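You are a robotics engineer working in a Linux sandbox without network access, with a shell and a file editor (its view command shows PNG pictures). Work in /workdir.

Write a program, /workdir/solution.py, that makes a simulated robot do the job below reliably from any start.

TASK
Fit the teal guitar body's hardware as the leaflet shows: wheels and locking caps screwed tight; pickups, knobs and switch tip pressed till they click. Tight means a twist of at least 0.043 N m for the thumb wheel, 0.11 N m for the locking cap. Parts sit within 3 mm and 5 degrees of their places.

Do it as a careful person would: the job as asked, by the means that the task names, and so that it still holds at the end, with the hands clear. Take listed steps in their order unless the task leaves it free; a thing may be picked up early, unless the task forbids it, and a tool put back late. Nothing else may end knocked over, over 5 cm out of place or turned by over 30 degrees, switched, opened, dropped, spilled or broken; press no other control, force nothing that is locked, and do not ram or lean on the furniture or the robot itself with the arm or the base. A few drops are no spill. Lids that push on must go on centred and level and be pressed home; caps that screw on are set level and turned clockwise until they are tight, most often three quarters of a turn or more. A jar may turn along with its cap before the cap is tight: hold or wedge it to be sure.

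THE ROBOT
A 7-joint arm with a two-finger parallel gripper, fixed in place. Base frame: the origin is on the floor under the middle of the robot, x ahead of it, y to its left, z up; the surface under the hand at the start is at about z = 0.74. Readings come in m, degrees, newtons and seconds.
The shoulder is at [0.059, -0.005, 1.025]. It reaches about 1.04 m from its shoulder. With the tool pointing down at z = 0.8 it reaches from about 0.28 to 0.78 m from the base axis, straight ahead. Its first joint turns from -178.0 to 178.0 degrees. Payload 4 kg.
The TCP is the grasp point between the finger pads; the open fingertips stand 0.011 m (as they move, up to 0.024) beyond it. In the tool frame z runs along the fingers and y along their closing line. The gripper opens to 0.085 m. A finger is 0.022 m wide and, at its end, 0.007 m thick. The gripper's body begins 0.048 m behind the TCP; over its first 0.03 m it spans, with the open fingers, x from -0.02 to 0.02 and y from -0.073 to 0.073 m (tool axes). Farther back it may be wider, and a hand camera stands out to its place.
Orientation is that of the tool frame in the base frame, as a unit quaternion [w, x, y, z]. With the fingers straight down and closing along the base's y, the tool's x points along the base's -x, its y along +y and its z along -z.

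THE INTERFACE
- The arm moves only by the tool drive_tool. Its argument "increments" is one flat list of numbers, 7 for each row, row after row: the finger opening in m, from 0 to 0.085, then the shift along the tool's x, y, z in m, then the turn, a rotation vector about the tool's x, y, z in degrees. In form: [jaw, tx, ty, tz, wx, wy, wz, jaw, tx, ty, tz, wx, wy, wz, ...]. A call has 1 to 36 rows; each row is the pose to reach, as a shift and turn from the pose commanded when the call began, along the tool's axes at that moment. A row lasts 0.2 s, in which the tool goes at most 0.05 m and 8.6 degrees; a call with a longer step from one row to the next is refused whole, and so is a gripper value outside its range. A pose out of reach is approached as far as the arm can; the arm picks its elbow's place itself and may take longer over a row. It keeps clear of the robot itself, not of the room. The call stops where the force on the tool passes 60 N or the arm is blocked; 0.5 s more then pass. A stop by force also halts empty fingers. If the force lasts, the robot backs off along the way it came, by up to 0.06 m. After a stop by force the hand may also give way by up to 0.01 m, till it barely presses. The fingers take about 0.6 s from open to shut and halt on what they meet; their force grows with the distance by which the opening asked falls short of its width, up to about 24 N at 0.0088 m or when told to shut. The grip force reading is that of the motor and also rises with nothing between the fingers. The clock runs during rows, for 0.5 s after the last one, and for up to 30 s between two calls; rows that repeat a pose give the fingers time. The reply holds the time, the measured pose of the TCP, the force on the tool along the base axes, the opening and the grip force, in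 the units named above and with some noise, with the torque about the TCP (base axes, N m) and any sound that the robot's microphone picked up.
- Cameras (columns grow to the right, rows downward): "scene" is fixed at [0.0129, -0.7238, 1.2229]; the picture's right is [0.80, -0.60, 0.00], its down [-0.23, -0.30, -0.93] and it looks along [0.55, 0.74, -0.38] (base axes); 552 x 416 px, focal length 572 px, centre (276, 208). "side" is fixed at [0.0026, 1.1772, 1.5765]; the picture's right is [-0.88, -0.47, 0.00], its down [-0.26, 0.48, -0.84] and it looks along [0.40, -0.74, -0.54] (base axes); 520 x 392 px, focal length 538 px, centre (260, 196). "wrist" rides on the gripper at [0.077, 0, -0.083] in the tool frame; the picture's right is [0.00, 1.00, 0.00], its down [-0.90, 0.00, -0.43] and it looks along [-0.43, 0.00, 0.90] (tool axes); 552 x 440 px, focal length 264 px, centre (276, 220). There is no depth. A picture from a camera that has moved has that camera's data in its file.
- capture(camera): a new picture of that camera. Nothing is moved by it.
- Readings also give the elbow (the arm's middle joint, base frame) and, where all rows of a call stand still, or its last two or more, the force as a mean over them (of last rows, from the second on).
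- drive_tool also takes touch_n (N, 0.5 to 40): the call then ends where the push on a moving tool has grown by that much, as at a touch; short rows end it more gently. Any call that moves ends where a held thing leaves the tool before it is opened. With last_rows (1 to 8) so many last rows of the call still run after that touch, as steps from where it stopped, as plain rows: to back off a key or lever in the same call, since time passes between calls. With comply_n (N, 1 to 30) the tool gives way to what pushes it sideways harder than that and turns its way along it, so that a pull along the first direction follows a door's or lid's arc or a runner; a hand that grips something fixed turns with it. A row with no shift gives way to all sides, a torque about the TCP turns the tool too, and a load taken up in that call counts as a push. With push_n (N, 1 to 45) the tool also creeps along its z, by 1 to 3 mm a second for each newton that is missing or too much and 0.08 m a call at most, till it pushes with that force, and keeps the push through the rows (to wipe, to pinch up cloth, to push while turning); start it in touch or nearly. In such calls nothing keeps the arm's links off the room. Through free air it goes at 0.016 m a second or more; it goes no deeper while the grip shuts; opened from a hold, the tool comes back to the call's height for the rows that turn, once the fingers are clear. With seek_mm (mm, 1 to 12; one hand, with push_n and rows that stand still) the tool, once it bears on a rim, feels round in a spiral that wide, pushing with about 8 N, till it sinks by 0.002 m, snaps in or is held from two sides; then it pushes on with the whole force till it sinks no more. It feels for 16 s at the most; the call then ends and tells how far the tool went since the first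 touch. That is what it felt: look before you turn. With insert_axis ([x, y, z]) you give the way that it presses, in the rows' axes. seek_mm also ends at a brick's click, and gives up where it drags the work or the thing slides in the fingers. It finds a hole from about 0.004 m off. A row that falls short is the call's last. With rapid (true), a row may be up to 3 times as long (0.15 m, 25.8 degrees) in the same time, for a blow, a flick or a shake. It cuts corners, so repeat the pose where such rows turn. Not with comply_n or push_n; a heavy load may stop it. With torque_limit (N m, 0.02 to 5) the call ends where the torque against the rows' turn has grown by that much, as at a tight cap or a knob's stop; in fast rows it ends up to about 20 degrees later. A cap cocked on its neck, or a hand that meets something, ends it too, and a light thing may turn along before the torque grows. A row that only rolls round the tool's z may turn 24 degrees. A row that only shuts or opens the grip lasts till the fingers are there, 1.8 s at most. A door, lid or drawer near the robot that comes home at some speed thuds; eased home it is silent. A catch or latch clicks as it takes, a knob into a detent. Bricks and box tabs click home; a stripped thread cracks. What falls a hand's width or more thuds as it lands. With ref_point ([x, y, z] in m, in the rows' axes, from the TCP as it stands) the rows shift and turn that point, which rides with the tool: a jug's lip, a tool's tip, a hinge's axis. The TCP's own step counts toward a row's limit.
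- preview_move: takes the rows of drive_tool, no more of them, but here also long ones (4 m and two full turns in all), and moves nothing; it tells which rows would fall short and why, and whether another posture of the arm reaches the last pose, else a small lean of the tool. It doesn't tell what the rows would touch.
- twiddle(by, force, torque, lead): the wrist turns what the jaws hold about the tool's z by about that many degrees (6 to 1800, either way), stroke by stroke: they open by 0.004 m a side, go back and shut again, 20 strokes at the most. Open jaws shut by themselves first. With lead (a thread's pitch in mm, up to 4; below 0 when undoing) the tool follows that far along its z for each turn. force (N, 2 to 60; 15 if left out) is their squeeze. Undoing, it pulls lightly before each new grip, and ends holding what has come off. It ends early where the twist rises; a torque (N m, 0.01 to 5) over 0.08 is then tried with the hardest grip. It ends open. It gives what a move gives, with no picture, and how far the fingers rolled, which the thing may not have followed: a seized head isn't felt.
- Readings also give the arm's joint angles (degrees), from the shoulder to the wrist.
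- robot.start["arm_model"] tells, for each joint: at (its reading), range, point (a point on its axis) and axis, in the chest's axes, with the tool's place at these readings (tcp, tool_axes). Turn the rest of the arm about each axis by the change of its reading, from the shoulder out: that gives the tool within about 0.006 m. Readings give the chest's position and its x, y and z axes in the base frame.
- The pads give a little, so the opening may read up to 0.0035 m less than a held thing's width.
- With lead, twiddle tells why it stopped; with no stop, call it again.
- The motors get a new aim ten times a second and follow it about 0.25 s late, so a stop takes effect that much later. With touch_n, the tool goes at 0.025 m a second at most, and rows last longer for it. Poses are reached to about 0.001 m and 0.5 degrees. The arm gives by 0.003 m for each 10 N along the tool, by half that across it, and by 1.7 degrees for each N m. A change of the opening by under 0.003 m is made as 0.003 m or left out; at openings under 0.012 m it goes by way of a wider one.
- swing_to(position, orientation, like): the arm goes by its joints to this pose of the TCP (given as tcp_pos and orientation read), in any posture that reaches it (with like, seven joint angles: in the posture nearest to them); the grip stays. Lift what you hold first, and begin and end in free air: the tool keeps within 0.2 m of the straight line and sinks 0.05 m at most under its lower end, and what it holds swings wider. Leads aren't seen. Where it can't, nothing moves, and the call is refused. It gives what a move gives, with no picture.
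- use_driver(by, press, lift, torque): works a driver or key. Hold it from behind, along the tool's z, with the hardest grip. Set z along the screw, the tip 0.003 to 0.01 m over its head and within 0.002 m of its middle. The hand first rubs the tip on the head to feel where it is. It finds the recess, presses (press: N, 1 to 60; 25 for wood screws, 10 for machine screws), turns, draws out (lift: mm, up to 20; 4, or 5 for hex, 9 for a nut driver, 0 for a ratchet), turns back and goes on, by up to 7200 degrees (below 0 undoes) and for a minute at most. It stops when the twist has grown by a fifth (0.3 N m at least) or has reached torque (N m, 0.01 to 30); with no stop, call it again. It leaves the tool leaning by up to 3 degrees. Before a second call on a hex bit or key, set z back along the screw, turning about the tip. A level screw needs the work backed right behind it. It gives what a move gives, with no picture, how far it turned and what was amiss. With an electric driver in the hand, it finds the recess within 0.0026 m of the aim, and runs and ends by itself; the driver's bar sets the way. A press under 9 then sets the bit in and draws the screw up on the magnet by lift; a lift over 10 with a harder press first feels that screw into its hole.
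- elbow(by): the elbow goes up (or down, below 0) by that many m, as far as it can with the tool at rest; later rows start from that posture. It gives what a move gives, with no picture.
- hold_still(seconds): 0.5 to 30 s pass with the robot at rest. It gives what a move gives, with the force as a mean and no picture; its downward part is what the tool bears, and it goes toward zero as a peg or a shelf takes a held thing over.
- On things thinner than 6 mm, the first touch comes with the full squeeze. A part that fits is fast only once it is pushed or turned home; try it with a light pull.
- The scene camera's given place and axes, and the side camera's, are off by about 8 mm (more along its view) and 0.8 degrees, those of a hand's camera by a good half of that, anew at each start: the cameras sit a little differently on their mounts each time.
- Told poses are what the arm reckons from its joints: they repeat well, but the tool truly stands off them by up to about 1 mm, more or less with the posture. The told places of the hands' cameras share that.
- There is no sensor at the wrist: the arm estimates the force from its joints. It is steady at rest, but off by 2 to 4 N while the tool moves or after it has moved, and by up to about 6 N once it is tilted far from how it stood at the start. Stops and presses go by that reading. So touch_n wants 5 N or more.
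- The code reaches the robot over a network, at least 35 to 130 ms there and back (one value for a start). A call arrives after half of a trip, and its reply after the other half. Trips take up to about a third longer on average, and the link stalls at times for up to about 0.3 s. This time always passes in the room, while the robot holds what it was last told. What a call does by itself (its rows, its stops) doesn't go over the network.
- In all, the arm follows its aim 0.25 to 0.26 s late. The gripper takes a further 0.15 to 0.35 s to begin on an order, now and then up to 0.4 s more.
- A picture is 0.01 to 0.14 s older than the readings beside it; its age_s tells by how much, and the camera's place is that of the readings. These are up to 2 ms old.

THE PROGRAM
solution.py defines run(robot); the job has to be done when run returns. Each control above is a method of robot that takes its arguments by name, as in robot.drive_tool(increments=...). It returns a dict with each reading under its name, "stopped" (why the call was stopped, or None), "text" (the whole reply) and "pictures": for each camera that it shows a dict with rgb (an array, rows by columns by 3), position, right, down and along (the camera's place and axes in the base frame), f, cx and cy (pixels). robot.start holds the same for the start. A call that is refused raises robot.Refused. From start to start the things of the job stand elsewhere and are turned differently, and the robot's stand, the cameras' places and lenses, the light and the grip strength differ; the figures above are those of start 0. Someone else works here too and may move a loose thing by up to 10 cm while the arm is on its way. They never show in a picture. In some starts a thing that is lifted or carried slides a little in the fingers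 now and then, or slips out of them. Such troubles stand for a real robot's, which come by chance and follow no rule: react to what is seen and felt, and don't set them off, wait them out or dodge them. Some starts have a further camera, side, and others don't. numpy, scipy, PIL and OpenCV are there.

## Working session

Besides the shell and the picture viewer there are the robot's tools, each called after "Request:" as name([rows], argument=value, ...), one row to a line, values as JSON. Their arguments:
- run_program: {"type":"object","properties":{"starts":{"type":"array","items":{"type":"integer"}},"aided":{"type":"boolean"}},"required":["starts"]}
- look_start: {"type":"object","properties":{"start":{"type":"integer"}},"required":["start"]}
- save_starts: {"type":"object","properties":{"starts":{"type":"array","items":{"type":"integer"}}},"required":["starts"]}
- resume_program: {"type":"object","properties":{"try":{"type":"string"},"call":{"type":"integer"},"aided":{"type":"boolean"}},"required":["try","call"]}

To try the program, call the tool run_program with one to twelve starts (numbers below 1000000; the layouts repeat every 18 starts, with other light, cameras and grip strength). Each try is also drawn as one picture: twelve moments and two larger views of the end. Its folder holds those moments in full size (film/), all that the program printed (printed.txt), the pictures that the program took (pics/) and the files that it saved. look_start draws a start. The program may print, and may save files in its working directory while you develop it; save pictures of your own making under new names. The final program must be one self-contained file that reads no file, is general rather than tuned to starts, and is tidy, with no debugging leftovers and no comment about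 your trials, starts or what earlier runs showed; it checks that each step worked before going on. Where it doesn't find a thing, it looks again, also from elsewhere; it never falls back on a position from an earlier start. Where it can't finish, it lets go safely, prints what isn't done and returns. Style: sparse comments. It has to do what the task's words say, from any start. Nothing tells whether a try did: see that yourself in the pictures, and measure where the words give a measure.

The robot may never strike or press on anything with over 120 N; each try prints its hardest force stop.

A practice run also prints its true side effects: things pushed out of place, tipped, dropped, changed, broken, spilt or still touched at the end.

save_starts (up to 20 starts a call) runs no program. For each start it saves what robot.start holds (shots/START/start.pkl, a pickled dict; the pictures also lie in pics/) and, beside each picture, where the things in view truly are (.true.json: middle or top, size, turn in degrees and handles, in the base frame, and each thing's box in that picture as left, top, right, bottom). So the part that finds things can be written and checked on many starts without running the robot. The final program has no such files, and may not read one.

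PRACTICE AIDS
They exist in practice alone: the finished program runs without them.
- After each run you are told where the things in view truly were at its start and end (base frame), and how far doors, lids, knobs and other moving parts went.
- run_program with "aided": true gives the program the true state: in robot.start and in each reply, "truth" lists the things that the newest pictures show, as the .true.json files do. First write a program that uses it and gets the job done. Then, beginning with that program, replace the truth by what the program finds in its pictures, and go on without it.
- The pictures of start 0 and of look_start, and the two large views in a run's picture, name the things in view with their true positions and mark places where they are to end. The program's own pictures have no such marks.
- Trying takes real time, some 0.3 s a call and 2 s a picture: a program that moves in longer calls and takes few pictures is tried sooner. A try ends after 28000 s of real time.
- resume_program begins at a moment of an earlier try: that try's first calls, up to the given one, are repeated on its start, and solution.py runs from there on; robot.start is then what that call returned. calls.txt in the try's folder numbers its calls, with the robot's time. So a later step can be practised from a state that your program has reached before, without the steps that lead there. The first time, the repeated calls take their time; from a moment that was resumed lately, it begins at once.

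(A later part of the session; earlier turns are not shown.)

```bash
cd /workdir; ls; wc -l src/*.py; cat build.py; cat src/a_core.py src/b_body.py
```

```text
ba.py
build.py
dev.py
dr.py
ds.py
ds1.log
e1.py
e2.py
e3.py
e4.py
ed.py
fits.pkl
fk.py
geo1.py
geo2.pkl
geo2.py
geo3.py
geo4.py
geo5.py
hyp18.pkl
hyp19.pkl
hyp20.pkl
hyp21.pkl
hyp22.pkl
hyp23.pkl
hyp28.pkl
hyp30.pkl
hyp31.pkl
hyp34.pkl
lg.sh
lib0.py
log.txt
mont.py
o1.txt
o2.txt
outline.npy
parts18.pkl
parts19.pkl
parts20.pkl
parts21.pkl
parts22.pkl
parts23.pkl
parts28.pkl
parts30.pkl
parts31.pkl
parts34.pkl
pics
pv.py
res0.pkl
res1.pkl
runs
seat.pkl
seg.sh
seq.pkl
shots
showp.py
sm.py
sol_018_dev.py
solution.py
src
src_018
src_bak1
src_bak2
start0
t1.py
t10.py
t11.py
t12.py
t13.py
t14.py
t15.py
t16.py
t17.py
t18.py
t19.py
t2.py
t20.py
t21.py
t22.py
t23.py
t3.py
t30.py
t31.py
t32.py
t33.py
t34.py
t35.py
t36.py
t37.py
t38.py
t39.py
t4.py
t40.py
t41.py
t42.py
t43.py
t44.py
t45.py
t46.py
t5.py
t6.py
t7.py
t8.py
t9.py
t_collect.py
t_collect2.py
t_dev.py
t_drop.py
t_exp.py
t_mech.py
t_tq.py
tab.py
v
  185 src/a_core.py
  237 src/b_body.py
  160 src/c_table.py
   67 src/d_hand.py
  168 src/e_parts.py
  183 src/f_match.py
  153 src/g_grasp.py
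  173 src/h_work.py
  314 src/i_fit.py
 1640 total
import sys
open('solution.py','w').write('\n\n'.join(open(f).read() for f in sys.argv[1:]))
"""Fits the guitar's hardware in the leaflet's order, seeing with the wrist camera.

Lengths are in metres unless they are multiplied by MM; angles are in degrees.
"""
from itertools import product

import cv2
import numpy as np
from numpy.lib.stride_tricks import sliding_window_view
from numpy.linalg import norm
from scipy import ndimage
from scipy.interpolate import CubicSpline
from scipy.spatial import ConvexHull
from scipy.spatial.transform import Rotation

MM = 0.001
UP = np.array([0.0, 0.0, 1.0])
TABLE = 0.74
CRUISE = 0.87
SHOULDER = np.array([0.06, 0.0, 1.025])
UPPER_ARM, FOREARM, HAND = 0.4208, 0.3143, 0.3095
CAMERA = np.array([0.077, 0.0, -0.083])


class Trouble(Exception):
    """A step did not work, and may be tried again."""


class Unfinished(Exception):
    """The job cannot go on."""


# ---------------------------------------------------------------- geometry

def unit(v):
    return v / np.maximum(norm(v, axis=-1, keepdims=True), 1e-12)


def turn(axis, angle):
    return Rotation.from_rotvec(np.asarray(axis, float) * np.radians(angle)).as_matrix()


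def spin(vector):
    return cv2.Rodrigues(np.asarray(vector, float))[0]


def rotvec(R):
    return Rotation.from_matrix(R).as_rotvec()


def angle_between(a, b):
    return float(np.degrees(np.arccos(np.clip(unit(a) @ unit(b), -1, 1))))


def wrap(angle, period=360):
    return (angle + period / 2) % period - period / 2


def heading(v):
    return float(np.degrees(np.arctan2(v[1], v[0])))


def bearing(angle):
    return np.array([np.cos(np.radians(angle)), np.sin(np.radians(angle)), 0.0])


def azimuth(p):
    return heading(np.asarray(p)[:2] - SHOULDER[:2])


def tool_axes(yaw, tilt=0.0):
    """Fingers down with the camera towards yaw; a tilt swings the fingers that way."""
    return turn(UP, yaw) @ turn([0, -1, 0], tilt) @ np.diag([1.0, -1.0, -1.0])


def tip_length(jaw):
    """How far the fingertips stand beyond the TCP at an opening."""
    return float(np.interp(jaw, [0, 0.012, 0.025, 0.04, 0.06, 0.085],
                           [0.024, 0.0243, 0.0239, 0.0222, 0.0186, 0.011]))


def posture(p, R):
    """Joint angles for a pose with the elbow up, or None if it is out of easy reach."""
    wrist = p - HAND * R[:, 2] - SHOULDER
    d = norm(wrist)
    if not 0.29 < d < 0.722 or wrist[0] < 0.1:
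        return None
    j1 = heading(wrist)
    j4 = np.degrees(np.arccos((d * d - UPPER_ARM ** 2 - FOREARM ** 2) / (2 * UPPER_ARM * FOREARM)))
    j2 = angle_between(wrist, UP) - np.degrees(np.arcsin(FOREARM * np.sin(np.radians(j4)) / d))
    M = (turn(UP, j1) @ turn([0, 1, 0], j2 + j4)).T @ R @ np.diag([-1.0, -1.0, 1.0])
    j6 = np.degrees(np.arccos(np.clip(M[2, 2], -1, 1)))
    j5, j7 = -heading(M[:2, 2]), -heading([-M[2, 0], M[2, 1]])
    if not 14 < j6 < 112 or abs(j5) > 125 or abs(j7) > 150:
        return None
    return [j1, j2, 0.0, j4, j5, j6, j7]


# ---------------------------------------------------------------- the arm

class Arm:
    """Moves the tool to poses in the base frame and keeps the last readings."""

    def __init__(self, robot):
        self.robot = robot
        self.jaw, self.clicked = 0.085, False
        self.read(robot.start)

    def read(self, reply, aim=None):
        self.reply = reply
        w, x, y, z = reply["orientation"]
        self.p = np.array(reply["tcp_pos"], float)
        self.R = Rotation.from_quat([x, y, z, w]).as_matrix()
        self.width = reply["grip_width"]
        self.joints = reply["joint angles"]
        self.stopped = reply["stopped"]
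        self.clicked |= any(line.startswith("heard") and ("snap" in line or "click" in line)
                            for line in reply["text"].splitlines())
        # Rows count from the commanded pose, which the readings only scatter around.
        if aim is None or self.stopped or norm(aim[0] - self.p) > 2.5 * MM:
            self.aim_p, self.aim_R = self.p, self.R
        else:
            self.aim_p = aim[0] + 0.2 * (self.p - aim[0])
            self.aim_R = aim[1] @ spin(0.2 * rotvec(aim[1].T @ self.R))
        return reply

    def row(self, p, R, jaw):
        shift = self.aim_R.T @ (p - self.aim_p)
        return [float(v) for v in (jaw, *shift, *np.degrees(rotvec(self.aim_R.T @ R)))]

    def drive(self, poses, **options):
        for k in range(0, len(poses), 36):
            rows = [v for p, R in poses[k:k + 36] for v in self.row(p, R, self.jaw)]
            reply = self.robot.drive_tool(increments=rows, **options)
            self.read(reply, None if "push_n" in options else poses[k:k + 36][-1])
            if self.stopped:
                break
        return self.reply

    def path(self, goals, step=0.04, swing=8.0, start=None):
        poses, (p0, R0) = [], start or (self.aim_p, self.aim_R)
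        for p, R in goals:
            p = np.asarray(p, float)
            n = max(norm(p - p0) / step, np.degrees(norm(rotvec(R0.T @ R))) / swing, 1)
            poses += between(p0, R0, p, R, int(np.ceil(n)))
            p0, R0 = p, R
        return poses

    def move(self, p=None, R=None, jaw=None, step=0.04, **options):
        if jaw is not None:
            self.jaw = float(np.clip(jaw, 0, 0.085))
        goal = (self.aim_p if p is None else p, self.aim_R if R is None else R)
        return self.drive(self.path([goal], step), **options)

    def grip(self, jaw):
        self.jaw = float(np.clip(jaw, 0, 0.085))
        return self.drive([(self.aim_p, self.aim_R)] * 3)

    def swing(self, p, R):
        x, y, z, w = Rotation.from_matrix(R).as_quat().tolist()
        self.read(self.robot.swing_to(position=[float(v) for v in p], orientation=[w, x, y, z],
                                      like=[float(v) for v in posture(p, R)]))

    def picture(self):
        return self.robot.capture(camera="wrist")["pictures"]["wrist"]


def between(p0, R0, p1, R1, n):
    """Poses from one to another; the turn about the vertical keeps the camera off the robot's side."""
    def split(p, R):
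        lean = np.cross(-UP, R[:, 2])
        lean = unit(lean) * np.arctan2(norm(lean), -R[2, 2])
        return lean, azimuth(p) + wrap(heading((spin(-lean) @ R)[:, 0]) - azimuth(p))

    (lean0, yaw0), (lean1, yaw1) = split(p0, R0), split(p1, R1)
    if abs(wrap(yaw1 - yaw0)) < 30:
        yaw1 = yaw0 + wrap(yaw1 - yaw0)
    n = max(n, int(np.ceil((abs(yaw1 - yaw0) + np.degrees(norm(lean1 - lean0))) / 8.3)))
    return [(p0 + t * (p1 - p0), spin(lean0 + t * (lean1 - lean0)) @ tool_axes(yaw0 + t * (yaw1 - yaw0)))
            for t in np.arange(1, n + 1) / n]


def camera_pose(eye, yaw, tilt):
    R = tool_axes(yaw, tilt)
    return np.asarray(eye, float) - R @ CAMERA, R
# ---------------------------------------------------------------- pictures

class View:
    """A wrist picture with the camera's pose, corrected for how the camera sits on its mount."""

    def __init__(self, picture, mount):
        self.image = picture["rgb"].astype(np.float32)
        axes = np.array([picture["right"], picture["down"], picture["along"]], float).T
        self.told = np.array(picture["position"], float), Rotation.from_matrix(axes).as_matrix()
        self.f = picture["f"]
        self.centre = np.array([picture["cx"], picture["cy"]]) - 0.5
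        self.hand = self.scene = None
        self.remount(mount)

    def remount(self, mount):
        self.eye = self.told[0] + self.told[1] @ mount[:3]
        self.axes = self.told[1] @ spin(mount[3:])

    def project(self, X):
        d = (X - self.eye) @ self.axes
        return self.centre + self.f * d[..., :2] / np.maximum(d[..., 2:], 1e-3)

    def sample(self, q, image=None):
        image = self.image if image is None else image
        flat = q.reshape(-1, 2).astype(np.float32)
        grid = np.pad(flat, ((0, -len(flat) % 256), (0, 0))).reshape(-1, 256, 2)
        out = cv2.remap(image, grid, None, cv2.INTER_LINEAR, borderMode=cv2.BORDER_REPLICATE)
        return out.reshape(-1, *image.shape[2:])[:len(flat)].reshape(q.shape[:-1] + image.shape[2:])

    def clear(self, q):
        """Which image points lie in the picture and off the open fingers."""
        u, v = np.abs(q[..., 0] - self.centre[0]), q[..., 1]
        limit = np.where(u < 68, 375, 250 + np.maximum(u - 135, 0) * 0.6)
        return (u < self.centre[0] - 4) & (v > 4) & (v < limit)

    def shows(self, P):
        """Which points lie in the picture with nothing known in front of them."""
        q = self.project(P)
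        if self.hand is None:
            shown = self.clear(q)
        else:
            shown = (np.abs(q - self.centre) < self.centre - 4).all(1) & ~behind_fingers(self.eye, P, *self.hand)
        if self.scene is not None:
            ray = P[:, None] + unit(self.eye - P)[:, None] * (0.7 * MM * np.arange(1, 11)[:, None] ** 2)
            shown &= (ray[..., 2] > read_map(self.scene, ray) - 0.003).all(1)
        return shown

    def normals(self, P, T):
        """Image points and image normals of edge points with tangents T."""
        q = self.project(P)
        t = unit(self.project(P + 1e-4 * T) - q)
        return q, np.stack([t[..., 1], -t[..., 0]], -1)

    def edges(self, q, n, reach, contrast):
        """The offset along n, and the strength, of the best edge near each image point."""
        s = np.arange(-reach - 1.5, reach + 1.51, 0.5)
        line = q[:, None] + n[:, None] * s[:, None]
        side = np.stack([-n[:, 1], n[:, 0]], -1)[:, None]
        profile = sum(self.sample(line + k * side) for k in (-1, 0, 1)) / 3
        g, s = contrast(profile[:, 2:] - profile[:, :-2], profile), s[1:-1]
        peak = np.zeros(g.shape, bool)
        peak[:, 2:-2] = (g[:, 2:-2] >= g[:, 1:-3]) & (g[:, 2:-2] >= g[:, 3:-1])
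        worth = np.sqrt(np.maximum(g, 0)) * peak * np.exp(-0.5 * (s / reach) ** 2)
        k, i = np.clip(worth.argmax(1), 2, len(s) - 3), np.arange(len(q))
        w = np.maximum(g[i[:, None], k[:, None] + np.arange(-2, 3)] - 0.5 * g[i, k, None], 0)
        return s[k] + 0.5 * (w @ np.arange(-2, 3)) / (w.sum(1) + 1e-9), g[i, k] * (worth.max(1) > 0)


def tealness(rgb):
    return (rgb[..., 1] + rgb[..., 2]) / 2 - rgb[..., 0]


def solve(residuals, prior, stiffness, rounds=4, tolerance=0.6):
    """Robust Gauss-Newton; each parameter is also drawn towards its prior with a stiffness."""
    x = np.zeros(len(prior))
    r0 = residuals(x)
    J = np.stack([(residuals(h) - r0) / 1e-5 for h in 1e-5 * np.eye(len(x))], 1)
    for _ in range(rounds):
        w = 1 / (1 + ((r0 + J @ x) / tolerance) ** 2)
        H = (J.T * w) @ J + np.diag(stiffness ** 2)
        x = np.linalg.solve(H, stiffness ** 2 * prior - (J.T * w) @ r0)
    return x, r0 + J @ x


# The table is mapped from above on this grid.
CELL = 1.5 * MM
GRID_X, GRID_Y = np.arange(0.15, 1.05, CELL), np.arange(-0.8, 0.8, CELL)
GRID = np.stack(np.meshgrid(GRID_X, GRID_Y, indexing="ij"), -1)


def to_cells(P):
    return (np.asarray(P)[..., :2] - (GRID_X[0], GRID_Y[0])) / CELL


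def fill(canvas, outline, value):
    corners = np.round(to_cells(outline)[:, ::-1] * 16).astype(np.int32)
    return cv2.fillPoly(canvas, [corners], float(value), shift=4)


def from_above(view, z):
    """The picture laid on a level plane, and where that is valid."""
    q = view.project(np.dstack([GRID, np.full(GRID.shape[:2], z)]))
    return view.sample(q), view.clear(q)


# ---------------------------------------------------------------- the guitar body

# Body frame: on its top at the middle of the rear pickup's cavity, x towards the neck.
OUTLINE = MM * np.array([
    (201.9, 34.2), (205.2, 52.2), (208.0, 67.0), (207.5, 79.0), (203.3, 96.7), (195.1, 107.8),
    (177.4, 117.9), (141.5, 125.5), (114.6, 121.6), (102.7, 118.4), (78.7, 111.4), (48.6, 101.9),
    (27.2, 104.7), (6.2, 114.1), (-11.8, 122.4), (-35.9, 133.7), (-77.7, 150.2), (-98.1, 151.9),
    (-109.3, 150.6), (-141.8, 141.7), (-156.3, 132.7), (-165.0, 125.8), (-176.4, 111.2),
    (-185.1, 96.4), (-191.2, 81.3), (-201.6, 42.9), (-203.2, 10.0), (-203.3, -2.0),
    (-200.6, -37.9), (-198.1, -55.8), (-191.0, -79.6), (-181.0, -103.4), (-169.9, -121.4),
    (-161.7, -129.6), (-155.7, -133.7), (-147.0, -139.3), (-132.0, -146.0), (-117.2, -151.0),
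    (-93.4, -155.6), (-75.6, -155.3), (-45.7, -148.1), (-27.8, -141.3), (-6.6, -129.1),
    (26.4, -107.9), (41.4, -104.5), (50.5, -104.7), (62.6, -105.4), (86.7, -110.6),
    (113.6, -119.2), (143.4, -119.0), (164.5, -113.2), (175.3, -104.2), (177.0, -101.3),
    (176.5, -92.0), (169.9, -83.7), (155.0, -72.0), (146.7, -60.2), (144.2, -50.8),
    (146.6, -44.9), (155.3, -39.5), (173.5, -37.1), (182.5, -37.8),
    (194.0, -37.5), (200.0, -30.0), (202.0, 0.0)])
BODY_HEIGHT = 42 * MM
SWITCH = (154, 84)


def rectangle(x, y, length, width):
    return MM * np.array([(x + a * length / 2, y + b * width / 2)
                          for a, b in ((1, -1), (1, 1), (-1, 1), (-1, -1))])


CAVITIES = [rectangle(0, 0, 39.6, 71.5), rectangle(92, 0, 39.6, 71.5)]
NECK_POCKET = rectangle(164.7, 0, 70, 56.3)


def lifted(P, z=0.0):
    return np.column_stack([P, np.full(len(P), z)])


def body_edges():
    """Points where the teal top ends, their outward normals, and which are on the outline."""
    rim = OUTLINE[:-3]  # The rest passes under the mouth of the neck pocket.
    s = np.r_[0, np.cumsum(norm(np.diff(rim, axis=0), axis=1))]
    curve, s = CubicSpline(s, rim), np.arange(0.004, s[-1], 0.006)
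    P, N = [lifted(curve(s))], [lifted(unit(curve(s, 1))[:, ::-1] * (1, -1))]
    for corners, sides in ((CAVITIES[0], range(4)), (CAVITIES[1], range(4)), (NECK_POCKET, (1, 2, 3))):
        for k in sides:
            a, b = corners[k - 4], corners[k - 3]
            P.append(lifted(a + np.linspace(0.1, 0.9, 12)[:, None] * (b - a)))
            N.append(lifted(np.tile(unit(b - a)[::-1] * (-1, 1), (12, 1))))
    ring = np.array([bearing(a) for a in range(0, 360, 15)])
    P.append(MM * (17.3 * ring + (*SWITCH, 1)))
    N.append(-ring)
    P = np.vstack(P)
    return P, np.vstack(N), np.arange(len(P)) < len(s)


class Body:
    POINTS, NORMALS, OUTER = body_edges()

    def __init__(self, p, R):
        self.p, self.R = p, R

    def at(self, x, y, z=0.0):
        return self.p + self.R @ (MM * np.array([x, y, z], float))

    def world(self, P):
        return lifted(P) @ self.R.T + self.p

    def sightings(self, view, reach):
        P, N = self.POINTS @ self.R.T + self.p, self.NORMALS @ self.R.T
        q, n = view.normals(P, np.cross(UP, N))
        n *= np.sign(((view.project(P + MM * N) - q) * n).sum(1))[:, None]
        use = view.shows(P) & (norm(P - view.eye, axis=1) < 0.45)
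        use &= ~self.OUTER | (((view.eye - P) * N).sum(1) < 0)
        if not use.any():
            return self.POINTS[use], q[use], n[use], 0
        offset, strength = view.edges(q[use], n[use], reach, lambda d, _: -tealness(d))
        found = strength > 7
        return self.POINTS[use][found], (q[use] + n[use] * offset[:, None])[found], n[use][found], use.sum()

    def fit(self, views, reaches, mount=None):
        """Refines the body's pose, and the camera's mount if given; returns the share of its edges found."""
        share = 1.0
        for reach in reaches:
            seen = [self.sightings(view, reach) for view in views]
            expected = sum(s[3] for s in seen)
            if expected < 12:
                break

            def residuals(x):
                R, out = spin(x[3] * UP) @ self.R, []
                for view, (P, e, n, _) in zip(views, seen):
                    if mount is not None:
                        view.remount(mount + x[4:])
                    out.append(((view.project(P @ R.T + self.p + x[:3]) - e) * n).sum(1))
                return np.concatenate(out)

            if mount is None:
                prior = np.zeros(4)
                stiffness = np.array([2000, 2000, 10000 if reach > 4 or len(views) < 3 else 300, 300.0])
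            else:
                prior = np.r_[0, 0, TABLE + BODY_HEIGHT - self.p[2], 0, -mount]
                stiffness = np.r_[2000, 2000, 10000, 300.0, [300] * 3, [200] * 3]
            x, r = solve(residuals, prior, stiffness, 8, max(0.4, reach / 4))
            self.p, self.R = self.p + x[:3], spin(x[3] * UP) @ self.R
            if mount is not None:
                mount += x[4:]
                for view in views:
                    view.remount(mount)
            share = np.sum(np.abs(r) < 1) / expected
        return share


def find_body(views):
    """The body's rough pose from the teal patch that it makes on the table."""
    votes = np.zeros(GRID.shape[:2], np.float32)
    count = np.full(GRID.shape[:2], 1e-3, np.float32)
    for view in views:
        rgb, valid = from_above(view, TABLE + BODY_HEIGHT)
        votes += valid & (tealness(rgb) > 0.3 * rgb[..., 1] + 5)
        count += valid
    teal = cv2.morphologyEx((votes / count > 0.4).astype(np.uint8), cv2.MORPH_OPEN, np.ones((7, 7)))
    labels, found = ndimage.label(teal)
    if not found:
        return None
    teal = ndimage.binary_fill_holes(labels == 1 + np.bincount(labels.ravel())[1:].argmax())
    moments = cv2.moments(OUTLINE.astype(np.float32))
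    middle = np.array([moments["m10"], moments["m01"], 0]) / moments["m00"]
    centre = np.r_[GRID[teal].mean(0), TABLE + BODY_HEIGHT]

    def overlap(body):
        shape = fill(np.zeros(teal.shape, np.uint8), body.world(OUTLINE), 1) > 0
        return (shape & teal).sum() / (shape | teal).sum()

    best = max((Body(centre - turn(UP, a) @ middle, turn(UP, a)) for a in range(0, 360, 2)), key=overlap)
    return best if overlap(best) > 0.6 else None
```

```bash
cd /workdir; cat src/c_table.py src/d_hand.py
```

```text
# ---------------------------------------------------------------- the table

BOARD = 9 * MM
# What stands up from the body: x, y, radius and height in mm.
STANDING = [(-48, 37, 5, 20), (-48, -37, 5, 20), (-96, 41, 8, 24), (-96, -41, 8, 24),
            (-38, -90, 6, 11), (-70, -130, 6, 11), (-100, -87, 6, 11), (-134, -121, 6, 11),
            (*SWITCH, 7, 18)]


def disc(radius):
    size = 2 * int(round(radius / CELL)) + 1
    return cv2.getStructuringElement(cv2.MORPH_ELLIPSE, (size, size))


def grown(mask, radius):
    return cv2.dilate(mask.astype(np.uint8), disc(radius)) > 0


def opened(mask, radius):
    return grown(~grown(~mask, radius), radius)


def circle(radius, n=24):
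    return radius * np.array([bearing(a)[:2] for a in np.arange(n) * 360 / n])


def read_map(grid, P):
    i = np.clip(np.round(to_cells(P)).astype(int), 0, np.array(grid.shape) - 1)
    return grid[i[..., 0], i[..., 1]]


def median_of(layers):
    """The median over layers in which NaN marks what was not seen."""
    layers = np.sort(layers, axis=0)
    n = np.isfinite(layers).sum(0, keepdims=True)
    middle = np.take_along_axis(layers, (n - 1) // 2, 0) + np.take_along_axis(layers, n // 2, 0)
    return np.nan_to_num(middle[0] / 2)


def mosaic(views):
    """The log colours of the table from above, with the pictures' exposures evened out."""
    layers = [from_above(view, TABLE + BOARD) for view in views]
    layers = np.array([np.where(valid[..., None], np.log(image + 2), np.nan) for image, valid in layers])
    for _ in range(6):
        few = layers[:, ::8, ::8]
        layers -= np.nanmedian(few - median_of(few), axis=(1, 2), keepdims=True)
    return cv2.blur(median_of(layers), (3, 3))


def stroke(angle, length, thickness=1):
    half = int(length / 2 / CELL)
    end = np.round(half * bearing(angle)[1::-1]).astype(int)
    return cv2.line(np.zeros((2 * half + 1,) * 2, np.uint8), tuple(half - end), tuple(half + end), 1, thickness)


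class Table:
    """A map of the bare table, the boards and the leaflet, and of what stands out from them."""

    def __init__(self, views, body):
        colour = mosaic(views)
        on_body = fill(np.zeros(colour.shape[:2], np.uint8), body.world(OUTLINE), 1) > 0
        colour -= self.lighting(colour, on_body)
        light, warmth = colour.mean(-1), colour[..., 0] - colour[..., 2]
        labels, _ = ndimage.label(opened((np.abs(warmth) < 0.1) & (np.abs(light) < 0.2), 0.006))
        self.bare = np.isin(labels, labels[grown(on_body, 0.08)]) & (labels > 0)
        hull = cv2.convexHull(GRID[self.bare].astype(np.float32))[:, 0]
        self.top = grown(fill(np.zeros(light.shape, np.uint8), hull, 1), 0.004)
        self.ground = np.full(light.shape, TABLE, np.float32)
        self.clutter = (grown(on_body, 0.012) & grown(~on_body, 0.008) | grown(~self.top, 0.008)).astype(np.uint8)
        self.corners = np.zeros_like(self.clutter)
        self.add_boards((warmth > 0.3) & (colour[..., 0] > -0.1) & ~grown(on_body, 0.005))
        self.add_leaflet(light, GRID[..., 0] > body.p[0] + 0.1)
        for x, y, radius, _ in STANDING:
            fill(self.clutter, body.at(x, y)[:2] + circle((radius + 9) * MM), 1)
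        for cavity in (*CAVITIES, NECK_POCKET):
            self.clutter |= grown(fill(np.zeros_like(self.clutter), body.world(cavity), 1), 0.008)
        self.level = np.where(on_body, body.p[2] + 0.005, TABLE + 0.011)
        self.odd = self.oddness(views) * self.top

    @staticmethod
    def lighting(colour, on_body):
        """The bare table's colour as a smooth surface, grown outwards from around the body."""
        x, y = np.moveaxis(GRID - GRID[on_body].mean(0), -1, 0)
        terms = np.stack([x ** 0, x, y, x * x, x * y, y * y], -1).astype(np.float32)
        distance = cv2.distanceTransform((~on_body).astype(np.uint8), cv2.DIST_L2, 3) * CELL
        plain = (distance > 0.03) & (np.abs(colour[..., 0] - colour[..., 2]) < 0.2) & (colour[..., 1] > 1)
        smooth = np.median(colour[plain & (distance < 0.07) & (x > -0.1)], axis=0)
        for reach in (0.1, 0.15, 0.2, 0.3, 0.4, 0.6):
            use = plain & (distance < reach) & (np.abs(colour - smooth).max(-1) < 0.13)
            A = terms[use][::7]
            smooth = terms @ np.linalg.solve(A.T @ A + np.diag([0, 1, 1, 1, 1, 1]), A.T @ colour[use][::7])
        return smooth

    def add_boards(self, wood):
        """Two boards hold hardware; any other wood belongs to another job."""
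        def slab(angle, margin):
            corners = rectangle(0, 0, 270 + margin, 140 + margin) @ turn(UP, angle)[:2, :2].T / CELL + 130
            return cv2.fillPoly(np.zeros((261, 261), np.float32),
                                [np.round(16 * corners[:, ::-1]).astype(np.int32)], 1.0, shift=4)

        angles = range(-20, 21)
        scores = np.array([cv2.filter2D(wood.astype(np.float32), -1, 4 * slab(a, -1) - 3 * slab(a, 30),
                                        borderType=cv2.BORDER_CONSTANT) / slab(a, 0).sum() for a in angles])
        for _ in range(2):
            k, i, j = np.unravel_index(scores.argmax(), scores.shape)
            if scores[k, i, j] > 0.5:
                corners = GRID[i, j] + rectangle(0, 0, 270, 140) @ turn(UP, angles[k])[:2, :2].T
                fill(self.ground, corners, TABLE + BOARD)
                for corner in corners:
                    fill(self.corners, corner + circle(0.013), 1)
                scores[:, norm(GRID - GRID[i, j], axis=-1) < 0.14] = 0
        other = opened(~opened(~wood | (self.ground > TABLE + MM), 0.009), 0.035)
        self.ground[grown(other, 0.008)] = TABLE + BOARD
        self.clutter[grown(other, 0.018)] = 1

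    def add_leaflet(self, light, beyond):
        """The leaflet leans back from a line that has bare table before it and paper behind."""
        foot = (np.roll(light, -4, 0) > np.roll(light, 7, 0) + 0.13) & np.roll(self.bare, 9, 0) & beyond
        foot = (foot & (np.roll(self.ground, -9, 0) <= TABLE + MM)).astype(np.float32)
        scores = {angle: cv2.filter2D(foot, -1, stroke(angle + 90, 0.42, 3).astype(np.float32),
                                      borderType=cv2.BORDER_CONSTANT) for angle in range(-40, 41, 2)}
        angle = max(scores, key=lambda a: scores[a].max())
        middle = GRID[scores[angle] > 0.97 * scores[angle].max()].mean(0)
        depth, across, _ = np.moveaxis((GRID - middle) @ turn(UP, angle)[:2], -1, 0)
        under = (np.abs(across) < 0.22) & (depth > -0.002) & (depth < 0.25)
        self.ground[under] = TABLE + np.clip(2 * depth[under] + 0.02, 0, 0.275)
        self.top &= ~((np.abs(across) < 0.225 + 0.4 * depth) & (depth > -0.008))

    def oddness(self, views):
        layers = []
        for view in views:
            plain = cv2.medianBlur(view.image.astype(np.uint8), 31).astype(np.float32)
            odd = np.minimum(np.abs(np.log((view.image + 20) / (plain + 20))).max(-1), 0.4)
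            q = view.project(np.dstack([GRID, self.level]))
            layers.append(cv2.GaussianBlur(np.where(view.clear(q), view.sample(q, odd), np.nan), (9, 9), 2.2))
        odd = median_of(layers)
        lines = [cv2.morphologyEx(odd, cv2.MORPH_OPEN, stroke(angle + lean, 0.125))
                 for angle in (0, 90) for lean in range(-8, 9, 2)]
        return odd - 0.7 * np.max(lines, axis=0)

    def heights(self, body):
        """The height of everything but the hardware."""
        heights = fill(self.ground.copy(), body.world(OUTLINE), body.p[2])
        for cavity in (*CAVITIES, NECK_POCKET):
            fill(heights, body.world(cavity), body.p[2] - 0.018)
        for x, y, radius, height in STANDING:
            fill(heights, body.at(x, y)[:2] + circle(radius * MM), body.p[2] + height * MM)
        return heights

    def blobs(self, before=None, near=None):
        """Places where a part may lie, the likeliest first: what is new since an earlier map, and near a place."""
        peaks = (self.odd > 0.04) & (self.odd == cv2.dilate(self.odd, disc(0.015)))
        peaks &= norm(GRID - SHOULDER[:2], axis=-1) < 0.97
        worth = self.odd * np.where(self.clutter, 0.25, np.where(self.corners, 0.55, 1))
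        if before is not None:
            worth = worth + 3 * np.maximum(self.odd - cv2.dilate(before.odd, disc(0.003)) - 0.02, 0)
        worth = worth * np.where(grown(~self.top, 0.02), 0.2, 1)
        if near is not None:
            worth = worth / (1 + (norm(GRID - near[:2], axis=-1) / 0.15) ** 2)
        return np.dstack([GRID, self.level])[peaks][np.argsort(-worth[peaks])]
# ---------------------------------------------------------------- room for the hand

# A finger's thickness at distances behind its tip, in mm; its backing is narrower than its pad.
FINGER = np.array([(0, 7.5), (4, 7.5), (4.5, 12), (11, 13.5), (24, 17), (38, 24), (50, 33), (58, 45)])


def hand_points(jaw):
    """Points on the hand in the tool frame, and the clearance that each needs."""
    points, tip = [], tip_length(jaw) / MM
    for back in (0, 4.5, 8, 13, 18, 24, 31, 38, 44, 50, 58):
        for x in np.linspace(-11, 11, 9 if back < 18 else 5) * (1 if back < 38 else 1.3):
            thick = np.interp(back if abs(x) < 9 or back > 30 else 0, *FINGER.T)
            for out in (0, thick / 2, thick):
                y = min(jaw / MM / 2 + out, 73)
                points += [(x, side * y, tip - back, 0.06 * back) for side in (-1, 1)]
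    knuckle = 64 + 110 * jaw
    points += [(x, y, z, 5) for x in (-20, 20) for y in np.linspace(-knuckle, knuckle, 9) for z in (-55, -78)]
    points += [(x, y, z, 6) for x, z in ((55, -70), (87, -77), (99, -96), (-48, -77)) for y in range(-48, 49, 16)]
    points += [(*circle(47, 12)[k], z, 8) for k in range(12) for z in (-110, -170, -230)]
    points = MM * np.array(points)
    return points[:, :3], points[:, 3]


def behind_fingers(eye, P, p, R, jaw):
    eye, ray = (eye - p) @ R, (P - eye) @ R
    t = (np.linspace(-0.012, 0.012, 7) - eye[0]) / np.minimum(ray[:, :1], -1e-6)
    _, y, z = np.moveaxis(eye + t[..., None] * ray[:, None], -1, 0)
    back, out = (tip_length(jaw) - z) / MM, (np.abs(y) - jaw / 2) / MM
    finger = (back > -1) & (out > -0.6) & (out < np.interp(back, *FINGER.T) + 3)
    return ((t < 1) & (finger | (back > 45))).any(1)


def clearance(heights, p, R, hand):
    P = hand[0] @ R.T + p
    return float((P[:, 2] - read_map(heights, P) - hand[1]).min())


def sees(p, R, P):
    """How far off the picture's best part the points lie with the tool at a pose; below 1 is in view."""
    d = ((P - p) @ R - CAMERA) @ turn([0, 1, 0], -25.5)
    u, v = np.abs(d[:, 1] / d[:, 2]), -d[:, 0] / d[:, 2]
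    below = np.where(u < 0.22, 0.5, 0.08 + np.maximum(u - 0.55, 0) * 0.6)
    return float(np.max([u / 0.95, -v / 0.75, (v + 0.3) / (below + 0.3)])) if d[:, 2].min() > 0 else 9.0


def viewpoints(target, heights, size=0.03, twist=0):
    """Up to four tool poses from which the camera sees a place from different sides."""
    hand, poses, facing = hand_points(0.085), [], azimuth(target)
    around = target + lifted(circle(size, 6))
    for side in (45, 135, 225, 315):
        options = []
        for out, up, penalty in ((0.11, 0.16, 0), (0.07, 0.19, 1), (0.11, 0.24, 2), (0.15, 0.16, 3)):
            for swerve in (0, 25, -25, 50, -50):
                eye = target + out * bearing(facing + side + twist + swerve) + up * UP
                for yaw in (0, 40, -40, 80, -80):
                    for tilt in (0, 15, 30, 45):
                        p, R = camera_pose(eye, facing + yaw, tilt)
                        off = sees(p, R, around)
                        if off < 1:
                            options.append((penalty + abs(swerve) / 40 + abs(yaw) / 200 + off / 2, p, R))
        for _, p, R in sorted(options, key=lambda option: option[0]):
            if (posture(p, R) and p[2] > max(target[2], TABLE + BODY_HEIGHT) + 0.035
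                    and clearance(heights, p, R, hand) > 0.025
                    and all(norm(p + R @ CAMERA - q - S @ CAMERA) > 0.05 for q, S in poses)):
                poses.append((p, R))
                break
    return poses
```

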